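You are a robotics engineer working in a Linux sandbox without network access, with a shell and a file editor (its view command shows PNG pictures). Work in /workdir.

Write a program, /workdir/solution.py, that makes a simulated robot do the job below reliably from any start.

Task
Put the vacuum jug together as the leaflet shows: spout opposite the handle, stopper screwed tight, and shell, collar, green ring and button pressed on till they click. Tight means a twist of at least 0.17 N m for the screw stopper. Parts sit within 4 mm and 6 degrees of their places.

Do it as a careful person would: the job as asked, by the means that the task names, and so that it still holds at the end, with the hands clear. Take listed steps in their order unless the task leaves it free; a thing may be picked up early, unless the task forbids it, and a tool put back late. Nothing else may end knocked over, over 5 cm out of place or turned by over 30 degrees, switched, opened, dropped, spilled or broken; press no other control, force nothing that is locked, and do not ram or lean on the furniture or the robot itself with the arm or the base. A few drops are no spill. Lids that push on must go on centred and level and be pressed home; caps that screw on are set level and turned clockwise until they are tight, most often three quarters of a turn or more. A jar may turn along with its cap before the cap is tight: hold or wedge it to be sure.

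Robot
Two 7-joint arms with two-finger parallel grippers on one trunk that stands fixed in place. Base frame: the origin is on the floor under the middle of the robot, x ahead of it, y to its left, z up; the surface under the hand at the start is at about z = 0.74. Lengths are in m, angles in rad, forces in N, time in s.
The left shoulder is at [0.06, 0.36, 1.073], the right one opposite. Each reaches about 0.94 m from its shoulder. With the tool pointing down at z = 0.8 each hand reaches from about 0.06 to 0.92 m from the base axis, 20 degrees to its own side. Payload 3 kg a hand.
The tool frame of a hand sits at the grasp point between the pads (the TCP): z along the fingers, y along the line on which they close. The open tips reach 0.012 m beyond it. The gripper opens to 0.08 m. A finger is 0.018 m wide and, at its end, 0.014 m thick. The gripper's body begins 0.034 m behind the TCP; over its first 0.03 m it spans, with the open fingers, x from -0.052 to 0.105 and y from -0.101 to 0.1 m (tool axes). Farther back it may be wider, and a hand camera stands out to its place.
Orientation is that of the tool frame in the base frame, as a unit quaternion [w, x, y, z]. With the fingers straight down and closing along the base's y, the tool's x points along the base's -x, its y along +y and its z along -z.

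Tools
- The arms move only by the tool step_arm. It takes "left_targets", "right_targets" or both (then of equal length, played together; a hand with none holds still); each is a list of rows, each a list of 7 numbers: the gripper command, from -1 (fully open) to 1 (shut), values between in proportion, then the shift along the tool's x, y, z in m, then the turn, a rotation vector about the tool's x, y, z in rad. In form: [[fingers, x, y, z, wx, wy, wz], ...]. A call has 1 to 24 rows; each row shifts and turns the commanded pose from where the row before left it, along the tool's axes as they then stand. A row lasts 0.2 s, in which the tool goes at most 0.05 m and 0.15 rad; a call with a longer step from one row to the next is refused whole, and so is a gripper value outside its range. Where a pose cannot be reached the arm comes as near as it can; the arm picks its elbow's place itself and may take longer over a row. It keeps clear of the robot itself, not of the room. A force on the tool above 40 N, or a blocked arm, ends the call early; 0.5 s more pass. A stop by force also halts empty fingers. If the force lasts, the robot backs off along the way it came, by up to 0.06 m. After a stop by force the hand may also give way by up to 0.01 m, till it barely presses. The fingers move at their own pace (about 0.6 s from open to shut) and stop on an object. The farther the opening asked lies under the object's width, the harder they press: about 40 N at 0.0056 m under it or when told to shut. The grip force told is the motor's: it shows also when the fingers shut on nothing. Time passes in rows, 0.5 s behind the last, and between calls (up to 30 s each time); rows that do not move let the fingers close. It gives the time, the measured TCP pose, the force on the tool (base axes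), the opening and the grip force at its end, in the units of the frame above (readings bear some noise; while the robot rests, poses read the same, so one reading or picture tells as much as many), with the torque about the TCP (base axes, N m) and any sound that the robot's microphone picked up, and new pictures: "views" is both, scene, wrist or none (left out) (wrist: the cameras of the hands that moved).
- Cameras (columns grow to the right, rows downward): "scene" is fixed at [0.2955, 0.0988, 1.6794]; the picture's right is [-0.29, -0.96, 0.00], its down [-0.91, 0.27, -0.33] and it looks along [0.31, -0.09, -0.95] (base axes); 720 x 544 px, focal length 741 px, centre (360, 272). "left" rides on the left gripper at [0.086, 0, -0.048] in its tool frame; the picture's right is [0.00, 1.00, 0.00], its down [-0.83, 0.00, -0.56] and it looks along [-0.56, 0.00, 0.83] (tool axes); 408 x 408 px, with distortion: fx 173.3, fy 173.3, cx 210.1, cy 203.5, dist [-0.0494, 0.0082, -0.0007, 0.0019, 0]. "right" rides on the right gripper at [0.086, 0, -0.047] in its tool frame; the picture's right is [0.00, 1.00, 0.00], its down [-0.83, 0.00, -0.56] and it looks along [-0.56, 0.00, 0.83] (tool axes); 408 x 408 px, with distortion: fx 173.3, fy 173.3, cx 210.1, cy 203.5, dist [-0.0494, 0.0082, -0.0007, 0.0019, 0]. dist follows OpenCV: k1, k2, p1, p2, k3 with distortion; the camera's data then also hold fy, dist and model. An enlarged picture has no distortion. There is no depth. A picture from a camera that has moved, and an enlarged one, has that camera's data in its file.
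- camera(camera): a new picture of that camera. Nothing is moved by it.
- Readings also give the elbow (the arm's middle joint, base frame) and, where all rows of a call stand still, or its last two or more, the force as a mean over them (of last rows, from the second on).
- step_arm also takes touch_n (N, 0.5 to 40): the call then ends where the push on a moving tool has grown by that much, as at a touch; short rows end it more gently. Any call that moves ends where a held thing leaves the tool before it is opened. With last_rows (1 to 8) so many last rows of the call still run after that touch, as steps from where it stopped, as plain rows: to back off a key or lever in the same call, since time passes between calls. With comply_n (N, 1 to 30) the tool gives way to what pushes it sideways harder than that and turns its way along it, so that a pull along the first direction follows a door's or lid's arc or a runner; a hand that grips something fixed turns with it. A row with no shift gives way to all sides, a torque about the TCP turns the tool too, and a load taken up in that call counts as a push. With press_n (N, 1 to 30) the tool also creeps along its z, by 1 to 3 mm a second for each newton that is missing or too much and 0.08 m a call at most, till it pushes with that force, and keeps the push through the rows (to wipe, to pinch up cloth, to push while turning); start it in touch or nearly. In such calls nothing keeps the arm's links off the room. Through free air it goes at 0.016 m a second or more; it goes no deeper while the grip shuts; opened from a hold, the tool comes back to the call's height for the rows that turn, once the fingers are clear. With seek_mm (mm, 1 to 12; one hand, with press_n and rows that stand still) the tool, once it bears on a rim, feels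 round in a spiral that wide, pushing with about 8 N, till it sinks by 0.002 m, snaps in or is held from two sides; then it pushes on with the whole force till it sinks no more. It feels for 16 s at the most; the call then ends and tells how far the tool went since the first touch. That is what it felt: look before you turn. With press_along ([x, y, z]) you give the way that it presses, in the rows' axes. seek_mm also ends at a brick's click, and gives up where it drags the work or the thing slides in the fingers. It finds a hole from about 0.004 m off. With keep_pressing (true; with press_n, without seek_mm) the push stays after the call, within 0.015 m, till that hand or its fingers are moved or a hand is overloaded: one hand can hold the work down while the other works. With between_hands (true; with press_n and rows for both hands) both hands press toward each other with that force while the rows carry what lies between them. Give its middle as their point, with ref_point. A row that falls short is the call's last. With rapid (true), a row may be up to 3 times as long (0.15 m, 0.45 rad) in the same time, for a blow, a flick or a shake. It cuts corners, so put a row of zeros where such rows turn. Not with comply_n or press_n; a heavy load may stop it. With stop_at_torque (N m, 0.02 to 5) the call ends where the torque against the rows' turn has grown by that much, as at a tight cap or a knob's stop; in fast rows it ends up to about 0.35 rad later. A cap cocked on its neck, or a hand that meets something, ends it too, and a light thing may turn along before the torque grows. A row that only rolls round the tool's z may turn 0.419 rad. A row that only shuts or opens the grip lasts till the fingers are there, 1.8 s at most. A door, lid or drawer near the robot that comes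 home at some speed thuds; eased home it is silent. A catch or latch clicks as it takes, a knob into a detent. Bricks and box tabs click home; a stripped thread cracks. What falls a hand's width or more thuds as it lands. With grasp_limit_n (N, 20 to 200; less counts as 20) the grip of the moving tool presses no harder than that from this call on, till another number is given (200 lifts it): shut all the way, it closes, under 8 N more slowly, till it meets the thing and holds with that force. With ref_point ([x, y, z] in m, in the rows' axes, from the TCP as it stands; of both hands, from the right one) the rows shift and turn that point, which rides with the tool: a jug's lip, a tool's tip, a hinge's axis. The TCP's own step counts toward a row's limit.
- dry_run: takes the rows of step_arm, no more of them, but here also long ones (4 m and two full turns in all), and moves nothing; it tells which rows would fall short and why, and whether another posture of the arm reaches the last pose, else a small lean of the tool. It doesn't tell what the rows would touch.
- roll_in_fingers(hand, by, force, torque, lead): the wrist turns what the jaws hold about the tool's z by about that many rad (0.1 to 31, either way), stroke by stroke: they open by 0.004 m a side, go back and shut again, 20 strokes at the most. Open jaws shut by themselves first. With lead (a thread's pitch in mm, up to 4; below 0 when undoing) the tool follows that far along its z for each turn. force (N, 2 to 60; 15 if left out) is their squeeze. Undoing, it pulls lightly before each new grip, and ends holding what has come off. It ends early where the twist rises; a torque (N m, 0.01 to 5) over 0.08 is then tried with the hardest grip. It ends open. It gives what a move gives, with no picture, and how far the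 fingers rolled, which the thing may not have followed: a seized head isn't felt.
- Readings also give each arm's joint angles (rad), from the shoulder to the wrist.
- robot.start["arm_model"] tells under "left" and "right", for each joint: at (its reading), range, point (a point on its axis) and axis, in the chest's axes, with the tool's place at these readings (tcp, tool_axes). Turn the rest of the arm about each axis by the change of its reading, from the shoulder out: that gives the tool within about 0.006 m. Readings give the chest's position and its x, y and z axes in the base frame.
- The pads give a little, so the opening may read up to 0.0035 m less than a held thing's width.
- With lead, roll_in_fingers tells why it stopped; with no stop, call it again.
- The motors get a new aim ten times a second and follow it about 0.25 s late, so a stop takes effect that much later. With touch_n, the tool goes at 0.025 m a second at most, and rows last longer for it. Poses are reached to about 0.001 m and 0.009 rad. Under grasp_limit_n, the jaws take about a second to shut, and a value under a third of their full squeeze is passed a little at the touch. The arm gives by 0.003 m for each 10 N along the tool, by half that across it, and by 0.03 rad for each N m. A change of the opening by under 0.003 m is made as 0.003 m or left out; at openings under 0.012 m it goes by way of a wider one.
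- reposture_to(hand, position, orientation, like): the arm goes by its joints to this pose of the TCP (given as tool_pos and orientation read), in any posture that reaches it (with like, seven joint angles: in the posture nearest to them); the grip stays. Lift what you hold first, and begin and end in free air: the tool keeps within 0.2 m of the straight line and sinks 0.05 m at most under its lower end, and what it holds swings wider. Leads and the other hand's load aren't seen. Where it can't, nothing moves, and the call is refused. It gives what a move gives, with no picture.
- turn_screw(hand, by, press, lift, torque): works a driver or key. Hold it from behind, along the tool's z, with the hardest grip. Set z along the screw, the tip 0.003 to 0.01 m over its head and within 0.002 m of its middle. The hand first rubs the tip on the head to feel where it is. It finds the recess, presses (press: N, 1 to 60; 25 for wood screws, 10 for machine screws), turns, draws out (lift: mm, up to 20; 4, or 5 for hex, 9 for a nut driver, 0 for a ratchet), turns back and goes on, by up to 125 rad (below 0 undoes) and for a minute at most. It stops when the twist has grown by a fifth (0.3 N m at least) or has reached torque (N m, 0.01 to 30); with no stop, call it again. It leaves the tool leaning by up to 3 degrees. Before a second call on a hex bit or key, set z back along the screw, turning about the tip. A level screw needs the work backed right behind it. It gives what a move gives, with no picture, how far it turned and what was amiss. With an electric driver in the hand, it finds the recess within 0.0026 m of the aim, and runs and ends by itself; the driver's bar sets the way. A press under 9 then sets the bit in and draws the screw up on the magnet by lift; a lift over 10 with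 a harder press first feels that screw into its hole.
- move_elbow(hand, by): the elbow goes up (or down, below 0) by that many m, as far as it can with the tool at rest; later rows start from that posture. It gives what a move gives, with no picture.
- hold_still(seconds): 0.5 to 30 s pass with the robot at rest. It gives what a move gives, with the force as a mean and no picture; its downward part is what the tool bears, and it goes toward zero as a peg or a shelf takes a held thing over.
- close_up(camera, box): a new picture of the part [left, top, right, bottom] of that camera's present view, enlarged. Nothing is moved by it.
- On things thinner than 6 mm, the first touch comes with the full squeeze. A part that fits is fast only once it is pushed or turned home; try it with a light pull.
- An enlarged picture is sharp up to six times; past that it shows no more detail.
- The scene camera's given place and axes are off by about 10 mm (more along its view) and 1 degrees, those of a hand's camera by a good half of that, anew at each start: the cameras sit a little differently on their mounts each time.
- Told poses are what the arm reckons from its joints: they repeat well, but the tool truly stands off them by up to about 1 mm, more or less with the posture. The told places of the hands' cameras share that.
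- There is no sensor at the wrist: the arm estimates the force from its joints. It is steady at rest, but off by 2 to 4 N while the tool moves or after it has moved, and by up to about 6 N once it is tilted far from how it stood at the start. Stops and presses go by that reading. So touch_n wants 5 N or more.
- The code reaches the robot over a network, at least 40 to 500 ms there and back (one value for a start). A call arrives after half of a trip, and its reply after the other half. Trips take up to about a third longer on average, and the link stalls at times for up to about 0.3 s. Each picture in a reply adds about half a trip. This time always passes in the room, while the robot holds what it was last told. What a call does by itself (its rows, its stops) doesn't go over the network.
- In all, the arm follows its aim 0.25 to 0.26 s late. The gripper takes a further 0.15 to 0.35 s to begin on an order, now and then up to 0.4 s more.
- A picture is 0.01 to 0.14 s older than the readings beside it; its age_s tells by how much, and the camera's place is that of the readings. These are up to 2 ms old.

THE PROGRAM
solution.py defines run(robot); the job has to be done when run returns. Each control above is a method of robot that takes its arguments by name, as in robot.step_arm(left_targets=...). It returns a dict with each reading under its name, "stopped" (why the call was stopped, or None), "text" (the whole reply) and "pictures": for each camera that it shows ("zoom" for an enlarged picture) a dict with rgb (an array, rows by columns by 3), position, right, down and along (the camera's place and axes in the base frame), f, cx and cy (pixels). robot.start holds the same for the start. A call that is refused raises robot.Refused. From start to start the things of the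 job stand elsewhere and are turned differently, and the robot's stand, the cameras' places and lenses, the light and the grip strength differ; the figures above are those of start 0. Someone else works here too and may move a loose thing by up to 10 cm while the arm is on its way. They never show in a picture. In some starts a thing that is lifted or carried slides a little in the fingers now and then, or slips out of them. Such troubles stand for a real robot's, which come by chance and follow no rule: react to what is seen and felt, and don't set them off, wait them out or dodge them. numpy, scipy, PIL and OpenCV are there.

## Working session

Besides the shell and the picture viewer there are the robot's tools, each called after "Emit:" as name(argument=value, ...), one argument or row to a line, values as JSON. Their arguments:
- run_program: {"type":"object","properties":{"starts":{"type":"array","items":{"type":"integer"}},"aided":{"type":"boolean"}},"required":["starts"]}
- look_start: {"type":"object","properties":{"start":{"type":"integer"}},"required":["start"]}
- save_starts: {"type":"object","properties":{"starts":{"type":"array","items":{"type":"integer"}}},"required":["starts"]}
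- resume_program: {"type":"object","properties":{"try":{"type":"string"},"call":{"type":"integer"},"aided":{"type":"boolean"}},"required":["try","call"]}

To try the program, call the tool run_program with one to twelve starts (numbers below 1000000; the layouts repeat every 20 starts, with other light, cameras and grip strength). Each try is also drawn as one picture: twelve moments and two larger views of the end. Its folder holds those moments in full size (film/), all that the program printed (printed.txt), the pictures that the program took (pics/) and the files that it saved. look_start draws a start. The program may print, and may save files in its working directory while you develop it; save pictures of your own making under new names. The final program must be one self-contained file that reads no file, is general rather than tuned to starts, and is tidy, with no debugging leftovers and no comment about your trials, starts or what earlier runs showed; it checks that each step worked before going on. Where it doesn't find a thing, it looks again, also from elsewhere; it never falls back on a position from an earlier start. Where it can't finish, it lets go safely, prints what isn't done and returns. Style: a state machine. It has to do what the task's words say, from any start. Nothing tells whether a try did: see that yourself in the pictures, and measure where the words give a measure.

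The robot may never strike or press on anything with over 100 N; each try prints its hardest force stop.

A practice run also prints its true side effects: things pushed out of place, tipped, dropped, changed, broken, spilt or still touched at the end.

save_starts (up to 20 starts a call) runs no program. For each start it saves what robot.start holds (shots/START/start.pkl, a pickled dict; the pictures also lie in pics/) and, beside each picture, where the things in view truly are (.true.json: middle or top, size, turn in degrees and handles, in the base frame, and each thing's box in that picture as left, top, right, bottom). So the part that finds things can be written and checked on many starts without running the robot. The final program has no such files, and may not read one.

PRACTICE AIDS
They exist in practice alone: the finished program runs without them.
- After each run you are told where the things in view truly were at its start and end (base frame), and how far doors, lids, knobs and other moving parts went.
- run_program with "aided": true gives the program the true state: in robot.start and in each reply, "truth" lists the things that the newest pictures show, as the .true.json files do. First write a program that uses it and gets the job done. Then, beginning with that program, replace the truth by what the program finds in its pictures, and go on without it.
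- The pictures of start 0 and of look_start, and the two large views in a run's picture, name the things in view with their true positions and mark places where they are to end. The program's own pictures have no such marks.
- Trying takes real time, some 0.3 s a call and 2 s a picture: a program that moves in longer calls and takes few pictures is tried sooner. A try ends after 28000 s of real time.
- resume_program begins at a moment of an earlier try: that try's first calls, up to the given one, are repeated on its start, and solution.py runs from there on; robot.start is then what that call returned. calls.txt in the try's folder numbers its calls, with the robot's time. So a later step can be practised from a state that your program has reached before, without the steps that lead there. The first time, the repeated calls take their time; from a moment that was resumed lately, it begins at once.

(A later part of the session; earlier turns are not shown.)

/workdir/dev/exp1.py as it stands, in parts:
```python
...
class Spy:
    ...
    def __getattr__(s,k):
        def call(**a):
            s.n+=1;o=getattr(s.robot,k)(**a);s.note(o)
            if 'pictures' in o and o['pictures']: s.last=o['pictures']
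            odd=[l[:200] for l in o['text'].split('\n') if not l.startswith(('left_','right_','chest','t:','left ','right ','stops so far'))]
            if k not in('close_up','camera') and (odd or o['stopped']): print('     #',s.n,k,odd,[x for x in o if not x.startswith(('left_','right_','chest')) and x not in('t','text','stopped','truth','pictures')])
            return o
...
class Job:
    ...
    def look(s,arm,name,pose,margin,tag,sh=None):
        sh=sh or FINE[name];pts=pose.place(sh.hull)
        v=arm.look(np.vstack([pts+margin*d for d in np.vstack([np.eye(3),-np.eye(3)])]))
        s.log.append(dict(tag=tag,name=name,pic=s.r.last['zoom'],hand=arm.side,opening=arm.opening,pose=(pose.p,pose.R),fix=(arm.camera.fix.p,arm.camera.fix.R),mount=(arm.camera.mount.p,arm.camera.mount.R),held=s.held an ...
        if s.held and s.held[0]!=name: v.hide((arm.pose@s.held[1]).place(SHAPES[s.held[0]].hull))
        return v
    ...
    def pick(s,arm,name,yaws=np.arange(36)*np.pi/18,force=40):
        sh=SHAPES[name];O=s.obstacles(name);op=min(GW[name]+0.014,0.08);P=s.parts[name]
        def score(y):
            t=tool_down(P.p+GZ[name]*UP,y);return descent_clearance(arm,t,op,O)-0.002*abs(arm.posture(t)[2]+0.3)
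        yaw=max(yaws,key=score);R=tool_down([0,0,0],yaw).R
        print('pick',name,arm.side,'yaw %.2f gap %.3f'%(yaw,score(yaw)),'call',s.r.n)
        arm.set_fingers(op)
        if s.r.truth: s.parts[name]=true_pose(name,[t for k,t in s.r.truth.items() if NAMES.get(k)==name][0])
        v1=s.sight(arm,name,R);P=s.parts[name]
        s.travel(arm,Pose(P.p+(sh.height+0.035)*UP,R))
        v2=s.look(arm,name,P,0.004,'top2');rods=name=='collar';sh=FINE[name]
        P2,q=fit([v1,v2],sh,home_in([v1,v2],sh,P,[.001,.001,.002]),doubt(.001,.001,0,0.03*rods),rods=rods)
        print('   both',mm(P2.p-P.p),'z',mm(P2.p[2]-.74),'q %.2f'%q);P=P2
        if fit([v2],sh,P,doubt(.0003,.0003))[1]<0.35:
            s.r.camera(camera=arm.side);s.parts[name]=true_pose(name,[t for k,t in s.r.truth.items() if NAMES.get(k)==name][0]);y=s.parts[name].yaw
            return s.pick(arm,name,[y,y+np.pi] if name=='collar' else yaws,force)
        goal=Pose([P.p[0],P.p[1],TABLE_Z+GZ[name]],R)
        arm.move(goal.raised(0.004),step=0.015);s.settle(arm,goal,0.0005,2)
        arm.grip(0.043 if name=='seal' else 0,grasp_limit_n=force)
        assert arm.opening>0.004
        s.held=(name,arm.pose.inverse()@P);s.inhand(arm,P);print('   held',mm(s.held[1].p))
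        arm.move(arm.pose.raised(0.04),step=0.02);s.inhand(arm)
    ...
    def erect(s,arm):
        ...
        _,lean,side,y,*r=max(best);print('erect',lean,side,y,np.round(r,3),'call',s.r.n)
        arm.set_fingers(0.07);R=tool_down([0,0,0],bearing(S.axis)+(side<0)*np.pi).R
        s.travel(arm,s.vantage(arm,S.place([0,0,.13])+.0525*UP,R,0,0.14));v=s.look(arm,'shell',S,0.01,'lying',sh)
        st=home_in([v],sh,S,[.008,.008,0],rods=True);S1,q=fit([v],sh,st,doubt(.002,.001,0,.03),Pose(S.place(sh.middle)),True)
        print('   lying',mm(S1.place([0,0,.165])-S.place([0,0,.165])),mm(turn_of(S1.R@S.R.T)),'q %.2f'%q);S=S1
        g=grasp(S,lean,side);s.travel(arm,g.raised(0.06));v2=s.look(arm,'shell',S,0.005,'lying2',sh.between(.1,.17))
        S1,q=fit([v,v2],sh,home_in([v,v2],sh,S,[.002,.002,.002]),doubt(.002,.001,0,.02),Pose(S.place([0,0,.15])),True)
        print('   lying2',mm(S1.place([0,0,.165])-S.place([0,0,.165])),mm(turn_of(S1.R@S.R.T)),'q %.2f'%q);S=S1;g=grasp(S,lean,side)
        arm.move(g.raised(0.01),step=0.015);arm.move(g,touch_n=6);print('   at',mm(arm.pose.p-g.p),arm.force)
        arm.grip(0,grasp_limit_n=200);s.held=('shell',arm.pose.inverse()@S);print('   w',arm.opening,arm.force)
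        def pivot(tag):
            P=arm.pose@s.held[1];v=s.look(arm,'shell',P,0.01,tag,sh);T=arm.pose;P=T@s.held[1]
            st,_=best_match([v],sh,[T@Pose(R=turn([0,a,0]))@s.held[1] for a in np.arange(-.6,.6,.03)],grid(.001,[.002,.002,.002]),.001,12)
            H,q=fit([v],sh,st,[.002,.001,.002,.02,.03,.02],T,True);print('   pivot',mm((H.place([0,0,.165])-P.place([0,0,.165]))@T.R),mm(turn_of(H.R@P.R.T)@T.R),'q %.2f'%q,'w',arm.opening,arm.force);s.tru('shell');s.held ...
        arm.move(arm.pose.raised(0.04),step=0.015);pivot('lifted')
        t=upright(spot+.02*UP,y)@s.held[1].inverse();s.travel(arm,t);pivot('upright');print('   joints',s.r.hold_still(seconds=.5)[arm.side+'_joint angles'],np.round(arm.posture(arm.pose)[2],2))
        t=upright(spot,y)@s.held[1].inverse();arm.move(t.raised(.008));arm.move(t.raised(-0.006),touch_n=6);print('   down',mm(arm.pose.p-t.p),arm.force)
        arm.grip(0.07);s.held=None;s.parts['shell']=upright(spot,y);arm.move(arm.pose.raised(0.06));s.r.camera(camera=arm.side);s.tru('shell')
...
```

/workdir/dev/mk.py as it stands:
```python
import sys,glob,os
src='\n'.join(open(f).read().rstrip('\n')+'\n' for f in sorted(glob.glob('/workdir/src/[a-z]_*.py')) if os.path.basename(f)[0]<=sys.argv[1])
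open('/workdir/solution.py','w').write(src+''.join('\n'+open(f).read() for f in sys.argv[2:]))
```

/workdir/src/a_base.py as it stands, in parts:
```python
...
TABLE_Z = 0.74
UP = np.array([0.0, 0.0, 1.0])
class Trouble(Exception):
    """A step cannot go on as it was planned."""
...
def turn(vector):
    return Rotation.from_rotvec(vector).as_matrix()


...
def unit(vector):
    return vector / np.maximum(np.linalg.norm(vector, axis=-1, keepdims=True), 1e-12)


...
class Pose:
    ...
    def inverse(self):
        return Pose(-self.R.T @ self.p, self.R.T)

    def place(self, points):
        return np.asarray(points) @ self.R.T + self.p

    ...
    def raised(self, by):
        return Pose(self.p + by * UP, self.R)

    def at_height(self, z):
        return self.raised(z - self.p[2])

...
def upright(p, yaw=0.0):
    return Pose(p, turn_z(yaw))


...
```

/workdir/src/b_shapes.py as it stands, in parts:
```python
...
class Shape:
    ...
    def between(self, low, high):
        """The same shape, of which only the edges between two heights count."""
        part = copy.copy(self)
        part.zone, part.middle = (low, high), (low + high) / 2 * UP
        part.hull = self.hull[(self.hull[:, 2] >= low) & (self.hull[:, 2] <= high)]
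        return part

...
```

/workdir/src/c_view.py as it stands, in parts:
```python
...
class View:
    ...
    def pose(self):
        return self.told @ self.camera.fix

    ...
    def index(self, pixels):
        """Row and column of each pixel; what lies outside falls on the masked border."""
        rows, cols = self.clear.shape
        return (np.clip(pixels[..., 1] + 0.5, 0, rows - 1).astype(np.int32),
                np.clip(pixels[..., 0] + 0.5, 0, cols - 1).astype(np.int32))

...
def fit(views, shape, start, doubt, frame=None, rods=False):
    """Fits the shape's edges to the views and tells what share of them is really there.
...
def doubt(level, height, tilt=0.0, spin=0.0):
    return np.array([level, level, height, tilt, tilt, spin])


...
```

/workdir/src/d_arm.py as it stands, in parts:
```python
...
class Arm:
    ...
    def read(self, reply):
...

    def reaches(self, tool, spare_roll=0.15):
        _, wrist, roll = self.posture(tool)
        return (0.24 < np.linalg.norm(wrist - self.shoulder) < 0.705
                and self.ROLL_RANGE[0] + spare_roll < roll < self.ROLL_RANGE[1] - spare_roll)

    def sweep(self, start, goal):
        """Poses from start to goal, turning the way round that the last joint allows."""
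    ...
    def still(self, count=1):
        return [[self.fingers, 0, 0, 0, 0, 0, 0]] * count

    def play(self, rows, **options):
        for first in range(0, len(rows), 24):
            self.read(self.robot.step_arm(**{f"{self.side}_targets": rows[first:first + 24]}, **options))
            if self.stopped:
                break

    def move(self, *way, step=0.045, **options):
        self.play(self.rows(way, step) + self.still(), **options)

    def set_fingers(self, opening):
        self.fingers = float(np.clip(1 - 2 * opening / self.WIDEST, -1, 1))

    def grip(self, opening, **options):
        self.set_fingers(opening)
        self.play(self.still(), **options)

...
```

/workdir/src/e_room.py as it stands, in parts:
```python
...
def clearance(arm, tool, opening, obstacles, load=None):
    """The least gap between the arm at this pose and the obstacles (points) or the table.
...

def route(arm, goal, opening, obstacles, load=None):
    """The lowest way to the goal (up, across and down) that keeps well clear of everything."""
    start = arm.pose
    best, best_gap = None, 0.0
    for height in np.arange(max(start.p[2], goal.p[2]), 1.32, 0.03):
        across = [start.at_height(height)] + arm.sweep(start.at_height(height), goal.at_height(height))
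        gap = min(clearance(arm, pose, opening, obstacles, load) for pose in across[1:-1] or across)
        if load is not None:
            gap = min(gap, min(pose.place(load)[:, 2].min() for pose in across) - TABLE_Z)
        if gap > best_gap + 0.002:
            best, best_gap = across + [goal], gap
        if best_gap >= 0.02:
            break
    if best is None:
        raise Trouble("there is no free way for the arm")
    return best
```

```bash
cd /workdir; rm -rf runs/016_start1/pics; python3 - <<'E'
s=open('src/e_room.py').read()
a=s.index("def route(")
s=s[:a]+'''def route(arm, goal, opening, obstacles, load=None):
    """The lowest way to the goal (up, across and down) that keeps well clear of everything."""
    best, best_gap = None, 0.0
    for height in np.arange(min(arm.pose.p[2], goal.p[2]), 1.3, 0.03):
        first, last = (pose.raised(max(height - pose.p[2], 0)) for pose in (arm.pose, goal))
        across = arm.sweep(first, last)
        if not all(arm.reaches(pose, 0.0, 0.712) for pose in across):
            continue
        gap = min(clearance(arm, pose, opening, obstacles, load) for pose in [first, *across])
        if load is not None:
            gap = min(gap, *(pose.place(load)[:, 2].min() - TABLE_Z for pose in [first, *across]))
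        if gap > best_gap + 0.002:
            best, best_gap = [first, *across, goal], gap
        if best_gap >= 0.02:
            break
    if best is None:
        raise Trouble("there is no free way for the arm")
    return best
'''
open('src/e_room.py','w').write(s)
s=open('src/d_arm.py').read()
s=s.replace("def reaches(self, tool, spare_roll=0.15):","def reaches(self, tool, spare_roll=0.15, stretch=0.7):").replace("< 0.705\n","< stretch\n")
a=s.index("    def play(");b=s.index("    def set_fingers")
s=s[:a]+'''    def play(self, rows, **options):
        self.read(self.robot.step_arm(**{f"{self.side}_targets": rows}, **options))

    def move(self, *way, step=0.045):
        """Goes through these poses in free air."""
        rows = self.rows(way, step) + self.still()
        for first in range(0, len(rows), 24):
            expected = self.pose
            for row in rows[first:first + 24]:
                expected = expected @ Pose(row[1:4], turn(row[4:]))
            self.play(rows[first:first + 24])
            if self.stopped or np.linalg.norm(self.pose.p - expected.p) > 0.015:
                raise Trouble(f"the {self.side} arm did not get where it was sent")

'''+s[b:]
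open('src/d_arm.py','w').write(s)
s=open('dev/exp1.py').read()
s=s.replace("arm.move(g,touch_n=6)","arm.play(arm.rows([g]),touch_n=6)").replace("arm.move(t.raised(-0.006),touch_n=6)","arm.play(arm.rows([t.raised(-0.006)]),touch_n=6)")
s=s.replace("np.arange(-.6,.6,.03)","np.arange(-1.6,1.6,.04)")
s=s.replace("arm.move(arm.pose.raised(0.04),step=0.015);pivot('lifted')","arm.move(arm.pose.at_height(0.945),step=0.012);pivot('lifted')")
s=s.replace("P=arm.pose@s.held[1];v=s.look(arm,'shell',P,0.01,tag,sh);T=arm.pose","P=arm.pose@s.held[1];v=s.look(arm,'shell',P,0.02,tag,sh.between(.12,.17));T=arm.pose")
s=s.replace("        t=upright(spot+.02*UP,y)@s.held[1].inverse()","        P=arm.pose@s.held[1];y=Pose(R=turn(unit(np.cross(P.axis,UP))*P.tilt)@P.R).yaw;spot=P.place([0,0,.165])*[1,1,0]+TABLE_Z*UP;spot=(spot+S.place(sh.middle)*[1,1,0]+TABLE_Z*UP)/2\n        t=upright(spot+.02*UP,y)@s.held[1].inverse()")
s=s.replace("        if fit([v2],sh,P,doubt(.0003,.0003))[1]<0.35:\n","        if fit([v2],sh,P,doubt(.0003,.0003))[1]<0.35:\n            assert s.r.n<420\n")
s=s.replace("if not l.startswith(('left_','right_','chest','t:','left ','right ','stops so far'))","if not l.startswith(('left_','right_','chest','t:','stops so far'))")
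open('dev/exp1.py','w').write(s)
E
python3 dev/mk.py e dev/exp1.py dev/r1.py; python3 -c "import solution"
```

```text
(no output)
```

Emit:
run_program(
  starts=[1],
  aided=true,
)

```text
start 1: the program crashed; ended at 186 s after 98 calls; force stops 0; side effects: vj shell is still touched; picture: runs/017_start1/film.png
truly, at the start (base frame, m): jug foot middle [0.324, -0.055, 0.757], turned 61.0 degrees; liner cushion middle [0.53, 0.083, 0.748], turned 151.0 degrees; mirrored flask liner middle [0.599, 0.24, 0.822], turned -15.0 degrees; neck seal middle [0.575, -0.079, 0.747], turned 168.0 degrees; tea leaf basket middle [0.416, -0.197, 0.781], turned 159.0 degrees; steel jug shell middle [0.371, 0.163, 0.781], turned 72.0 degrees; spout collar middle [0.472, -0.087, 0.763], turned -145.0 degrees; screw stopper middle [0.304, -0.266, 0.762], turned 76.0 degrees; marker ring middle [0.452, 0.013, 0.745], turned 79.0 degrees; pouring button middle [0.569, -0.283, 0.751], turned 155.0 degrees; oval serving board middle [0.568, -0.51, 0.832], turned -90.0 degrees; jug leaflet middle [0.794, -0.012, 0.873], turned -89.0 degrees; oval serving board middle [0.626, -0.51, 0.832], turned -90.0 degrees; oval serving board middle [0.684, -0.51, 0.832], turned -90.0 degrees; oval serving board middle [0.742, -0.51, 0.832], turned -90.0 degrees; board holder middle [0.654, -0.51, 0.777], turned -90.0 degrees
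truly, at the end (base frame, m): jug foot middle [0.324, -0.055, 0.757], turned 61.0 degrees; liner cushion middle [0.324, -0.055, 0.753], turned -55.0 degrees; mirrored flask liner middle [0.323, -0.056, 0.843], turned -60.0 degrees; neck seal middle [0.575, -0.079, 0.747], turned 168.0 degrees; tea leaf basket middle [0.416, -0.197, 0.781], turned 159.0 degrees; steel jug shell middle [0.385, 0.159, 0.897], turned 88.0 degrees; spout collar middle [0.472, -0.087, 0.763], turned -145.0 degrees; screw stopper middle [0.304, -0.266, 0.762], turned 76.0 degrees; marker ring middle [0.452, 0.013, 0.745], turned 79.0 degrees; pouring button middle [0.569, -0.283, 0.751], turned 155.0 degrees; jug leaflet middle [0.794, -0.012, 0.873], turned -89.0 degrees; oval serving board middle [0.568, -0.51, 0.832], turned -90.0 degrees
's z of"]
   creep 2.3:1.1 0.4:1.2 0.2:2.8 -0.1:5.3 xy [-0.22 -0.86] F [-0.2  0.5  5.3] w 0.0425
     # 88 step_arm ["left joints allow a turn about the tool's z of: [3.316, -2.269]"] ["left joints allow a turn about the tool's z of"]
     # 89 step_arm ["left joints allow a turn about the tool's z of: [3.316, -2.269]"] ["left joints allow a turn about the tool's z of"]
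erect 0.8 1 0.0 [0.03 0.03 1.16] call 89
     # 90 step_arm ["left joints allow a turn about the tool's z of: [3.665, -1.92]"] ["left joints allow a turn about the tool's z of"]
   lying [-0.8  -1.26 -0.18] [ 0.    0.   -6.51] q 0.55
     # 92 step_arm ["left joints allow a turn about the tool's z of: [4.538, -2.094]"] ["left joints allow a turn about the tool's z of"]
   lying2 [-0.32  0.17  0.51] [ 0.   -0.    1.24] q 0.58
     # 94 step_arm ["left joints allow a turn about the tool's z of: [4.538, -2.618]"] ["left joints allow a turn about the tool's z of"]
     # 95 step_arm ["left joints allow a turn about the tool's z of: [4.538, -2.618]"] ["left joints allow a turn about the tool's z of"]
   at [-0.56  0.33  0.25] [ 1.2 -1.5 -0.4]
     # 96 step_arm ["left joints allow a turn about the tool's z of: [4.538, -2.618]"] ["left joints allow a turn about the tool's z of"]
   w 0.0515 [ 0.5 -1.6 -0.1]
     # 97 step_arm ["left joints allow a turn about the tool's z of: [3.84, -2.094]"] ["left joints allow a turn about the tool's z of"]
   pivot [ 2.31 -3.12 -3.45] [   0.44 1479.36   -1.46] q 0.36 w 0.0507 [ 1.1  0.5 -4.3]
   T shell [-21.99 238.68  52.5 ] yaw 88.0 tilt 64 [0.782, 1.012]
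Traceback (most recent call last):
  File "solution.py", line 913, in run
    J.erect(L)
    ~~~~~~~^^^
  File "solution.py", line 824, in erect
    t=upright(spot+.02*UP,y)@s.held[1].inverse();s.travel(arm,t);pivot('upright');print('   joints',s.r.hold_still(seconds=.5)[arm.side+'_joint angles'],np.round(arm.posture(arm.pose)[2],2))
                                                 ~~~~~~~~^^^^^^^
  File "solution.py", line 716, in travel
    arm.move(*route(arm,goal,op,s.obstacles(),s.load()))
              ~~~~~^^^^^^^^^^^^^^^^^^^^^^^^^^^^^^^^^^^^
  File "solution.py", line 654, in route
    raise Trouble("there is no free way for the arm")
<run_path>.Trouble: there is no free way for the arm
```

```bash
cd /workdir && ls && wc -l src/* dev/*.py && cat src/a_base.py src/b_shapes.py
```

```text
dev
pics
runs
shots
solution.py
src
start0
v
  102 src/a_base.py
  138 src/b_shapes.py
  227 src/c_view.py
  118 src/d_arm.py
   67 src/e_room.py
  241 dev/exp1.py
   51 dev/harness.py
    3 dev/mk.py
   28 dev/r1.py
   13 dev/r2.py
   11 dev/sheet.py
    7 dev/show.py
   12 dev/survey_prog.py
   20 dev/t1.py
   23 dev/t2.py
   35 dev/t3.py
   11 dev/t4.py
   13 dev/t5.py
   29 dev/t6.py
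    9 dev/t7.py
    7 dev/t8.py
   43 dev/vis0.py
   83 dev/xlib.py
 1291 total
"""Assembles the vacuum jug.

The parts are found with the hand cameras by matching their known shapes. A state
machine then takes them through the leaflet's steps and checks each one.
Lengths are in m and angles in rad, save for the outlines of the parts (mm).
"""
import copy
import itertools

import cv2
import numpy as np
from scipy.optimize import least_squares
from scipy.spatial.transform import Rotation

MM = 0.001
TABLE_Z = 0.74
UP = np.array([0.0, 0.0, 1.0])


class Trouble(Exception):
    """A step cannot go on as it was planned."""


# ---------------------------------------------------------------- geometry

def turn(vector):
    return Rotation.from_rotvec(vector).as_matrix()


def turn_z(angle):
    return turn(angle * UP)


def turn_of(matrix):
    return Rotation.from_matrix(matrix).as_rotvec()


def unit(vector):
    return vector / np.maximum(np.linalg.norm(vector, axis=-1, keepdims=True), 1e-12)


def wrap(angle):
    return (angle + np.pi) % (2 * np.pi) - np.pi


def bearing(vector):
    return float(np.arctan2(vector[1], vector[0]))


def heading(angle):
    return np.array([np.cos(angle), np.sin(angle), 0.0])


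def apart(a, b):
    """Distance of two points as seen from above."""
    return float(np.hypot(a[0] - b[0], a[1] - b[1]))


class Pose:
    def __init__(self, p=(0, 0, 0), R=np.eye(3)):
        self.p = np.array(p, float)
        self.R = np.array(R, float)

    def __matmul__(self, other):
        return Pose(self.p + self.R @ other.p, self.R @ other.R)

    def inverse(self):
        return Pose(-self.R.T @ self.p, self.R.T)

    def place(self, points):
        return np.asarray(points) @ self.R.T + self.p

    def local(self, points):
        return (np.asarray(points) - self.p) @ self.R

    def raised(self, by):
        return Pose(self.p + by * UP, self.R)

    def at_height(self, z):
        return self.raised(z - self.p[2])

    @property
    def axis(self):
        return self.R[:, 2]

    @property
    def yaw(self):
        return bearing(self.R[:, 0])

    @property
    def tilt(self):
        return float(np.arccos(np.clip(self.axis[2], -1, 1)))


def upright(p, yaw=0.0):
    return Pose(p, turn_z(yaw))


def tool_down(p, yaw, pitch=0.0):
    """Tool pose with the fingers down and the hand camera facing along yaw."""
    return Pose(p, turn_z(yaw) @ np.diag([-1.0, 1.0, -1.0]) @ turn([0, pitch, 0]))


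# ---------------------------------------------------------------- the parts

def line(a, b, spacing):
    count = int(np.linalg.norm(b - a) / spacing)
    return a + (np.arange(count)[:, None] + 0.5) / max(count, 1) * (b - a)


def circle(r, z, spacing):
    """Points and tangents of a level circle."""
    angles = np.linspace(0, 2 * np.pi, max(8, int(2 * np.pi * r / spacing)), endpoint=False)
    c, s = np.cos(angles), np.sin(angles)
    return np.c_[r * c, r * s, z + 0 * c], np.c_[-s, c, 0 * c]


class Shape:
    """A solid of revolution, perhaps with a handle or a spout.

    outline: the closed section, anticlockwise in (radius, height).
    rims: the circles of the outline that show as edges.
    bends: smooth circles of it, which show only against the background.
    rods: (from, to, radius) of what stands out from the side; a bare edge has radius 0.
    """
    CELL = 0.25 * MM

    def __init__(self, outline, rims, bends=(), rods=()):
        self.outline = np.array(outline) * MM
        self.rims = np.array(rims) * MM
        self.bends = [outline.index(bend) for bend in bends]
        self.rods = [(np.array(a) * MM, np.array(b) * MM, r * MM) for a, b, r in rods]
        self.radius, self.height = self.outline.max(0)
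        self.span = np.hypot(self.radius, self.height / 2)
        self.middle = self.height / 2 * UP
        solid = np.zeros((int(self.height / self.CELL) + 5, int(self.radius / self.CELL) + 4), np.uint8)
        cv2.fillPoly(solid, [np.round(self.outline / self.CELL + [0, 2]).astype(np.int32)], 1)
        self.solid = cv2.erode(solid, np.ones((3, 3), np.uint8)).astype(bool)
        self.hull = np.vstack([circle(r, z, 6 * MM)[0] for r, z in self.outline])
        skin = [point for a, b in zip(self.outline, self.outline[1:]) if b[1] >= a[1] for point in line(a, b, 12 * MM)]
        self.cloud = np.vstack([self.hull, *(circle(r, z, 7 * MM)[0] for r, z in skin),
                                *(line(a, b, 7 * MM) + r * side for a, b, r in self.rods
                                  for side in np.vstack([np.eye(3), -np.eye(3)]))])
        self.zone = (-1.0, 1.0)

    def between(self, low, high):
        """The same shape, of which only the edges between two heights count."""
        part = copy.copy(self)
        part.zone, part.middle = (low, high), (low + high) / 2 * UP
        part.hull = self.hull[(self.hull[:, 2] >= low) & (self.hull[:, 2] <= high)]
        return part

    def hidden(self, points, eye):
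        steps = np.r_[0.6, 1.1, np.arange(1.8, 2 * self.span / MM, 1.3)] * MM
        rays = points[:, None] + unit(eye - points)[:, None] * steps[:, None]
        rows = np.clip(rays[..., 2] / self.CELL + 2.5, 0, self.solid.shape[0] - 1).astype(int)
        cols = np.hypot(rays[..., 0], rays[..., 1]) / self.CELL + 0.5
        return self.solid[rows, np.minimum(cols, self.solid.shape[1] - 1).astype(int)].any(1)

    def edges(self, eye, spacing, rods=False):
        """Points, tangents and edge numbers of what an eye (own frame) sees of the shape."""
        lines = []

        def add_line(a, b):
            points = line(a, b, spacing)
            lines.append((points, np.tile(unit(b - a), (len(points), 1))))

        lines += [circle(r, z, spacing) for r, z in self.rims]
        for i in self.bends:
            points, tangents = circle(*self.outline[i], spacing)
            out = np.cross(tangents, UP)
            facing = [((dz * out - dr * UP) * (eye - points)).sum(1) > 0
                      for dr, dz in np.diff(self.outline[i - 1:i + 2], axis=0)]
            lines.append((points[facing[0] != facing[1]], tangents[facing[0] != facing[1]]))
        for (r0, z0), (r1, z1) in zip(self.outline, np.roll(self.outline, -1, 0)):
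            if z1 - z0 < 4 * MM or r0 == r1 == 0:
                continue
            cosine = (r0 + (r1 - r0) / (z1 - z0) * (eye[2] - z0)) / max(np.hypot(*eye[:2]), 1e-6)
            if abs(cosine) < 0.98:
                for side in (-1, 1):
                    out = heading(bearing(eye) + side * np.arccos(cosine))
                    add_line(*[r0 * out + z0 * UP, r1 * out + z1 * UP][::side])
        for a, b, r in self.rods if rods else ():
            out = r * unit(np.cross(b - a, eye - a))
            add_line(a + out, b + out)
            if r:
                add_line(b - out, a - out)
        points, tangents = (np.vstack(part) for part in zip(*lines))
        numbers = np.concatenate([np.full(len(edge[0]), i) for i, edge in enumerate(lines)])
        seen = (points[:, 2] >= self.zone[0]) & (points[:, 2] <= self.zone[1])
        seen[seen] = ~self.hidden(points[seen], eye)
        return points[seen], tangents[seen], numbers[seen]


HANDLE = [(-53, 0, 128), (-82, 0, 127), (-91, 0, 118), (-95, 0, 85), (-88, 0, 47), (-78, 0, 39), (-53, 0, 36)]
SPOUT = [(28, -13.5, 45.5), (50, -4.2, 45.5), (50, 4.2, 45.5), (28, 13.5, 45.5)]

SHAPES = {
    "foot": Shape(
        [(0, 0), (52.5, 0), (52.5, 17), (48, 17), (48, 32.8), (47.1, 34), (45.7, 34), (45.7, 5),
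         (25.6, 5), (25.6, 11), (23.3, 11), (22.3, 10), (22.3, 5), (0, 5)],
        [(52.5, 0), (52.5, 17), (47.1, 34), (45.7, 34), (25.6, 11), (23.3, 11), (22.3, 5)]),
    "cushion": Shape(
        [(0, 0), (20.8, 0), (21.6, 1), (21.6, 15), (20.8, 16), (0, 16)],
        [(21.6, 1), (20.8, 16)], [(21.6, 15)]),
    "liner": Shape(
        [(0, 0), (39, 0), (43, 5), (43, 111), (40, 120), (33, 131), (22, 142), (22, 164), (18, 164),
         (18, 140), (40, 112), (40, 6), (0, 6)],
        [(43, 5), (22, 142), (22, 164), (18, 164)], [(43, 111), (40, 120), (33, 131)]),
    "shell": Shape(
        [(52.5, 0), (52.5, 126), (45, 143), (26, 154), (26, 167), (25, 168), (22.8, 168),
         (22.8, 151), (42, 140), (48.5, 125), (48.5, 0)],
        [(52.5, 0), (48.5, 0), (26, 167), (25, 168), (22.8, 168)],
        [(52.5, 126), (45, 143)], [(a, b, 6.5) for a, b in zip(HANDLE, HANDLE[1:])]),
    "seal": Shape(
        [(14.5, 0), (17.3, 0), (17.3, 6), (24.6, 6), (24.6, 13), (23.7, 14), (14.5, 14)],
        [(24.6, 6), (24.6, 13), (23.7, 14), (14.5, 14)]),
    "collar": Shape(
        [(26.6, 0), (30, 0), (30, 45.5), (28.7, 47), (21.4, 47), (20.2, 45.9), (20.2, 22), (26.6, 22)],
        [(30, 0), (30, 45.5), (28.7, 47), (21.4, 47), (20.2, 45.9)],
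        rods=[(a, b, 0) for a, b in zip(SPOUT, SPOUT[1:])]),
    "basket": Shape(
        [(0, 0), (12, 0), (14, 2), (14, 50), (19.25, 50), (19.25, 53), (4, 53), (4, 81.5), (2.8, 83), (0, 83)],
        [(14, 2), (19.25, 50), (19.25, 53), (2.8, 83)]),
    "stopper": Shape(
        [(7, 0), (18, 0), (19.2, 1.5), (19.2, 18.5), (25.2, 18.5), (25.2, 35), (24, 36), (16, 36),
         (16, 43), (15.1, 44), (9.55, 44), (9.55, 34), (0, 34), (0, 20), (7, 20)],
        [(19.2, 1.5), (25.2, 18.5), (24, 36), (16, 36), (16, 43), (15.1, 44), (9.55, 44)]),
    "ring": Shape(
        [(16.5, 0), (23.5, 0), (23.5, 9.5), (22.1, 11), (16.5, 11)],
        [(23.5, 0), (16.5, 0), (23.5, 9.5), (22.1, 11), (16.5, 11)]),
    "button": Shape(
        [(0, 0), (8, 0), (9, 1.2), (9, 9.2), (14, 9.2), (14, 19), (8, 21), (0, 21.6)],
        [(14, 9.2), (14, 19)]),
}


SHELL_NECK = SHAPES["shell"].between(0.155, 0.169)
SHELL_SKIRT = SHAPES["shell"].between(-0.001, 0.05)
LINER_NECK = SHAPES["liner"].between(0.145, 0.165)
```

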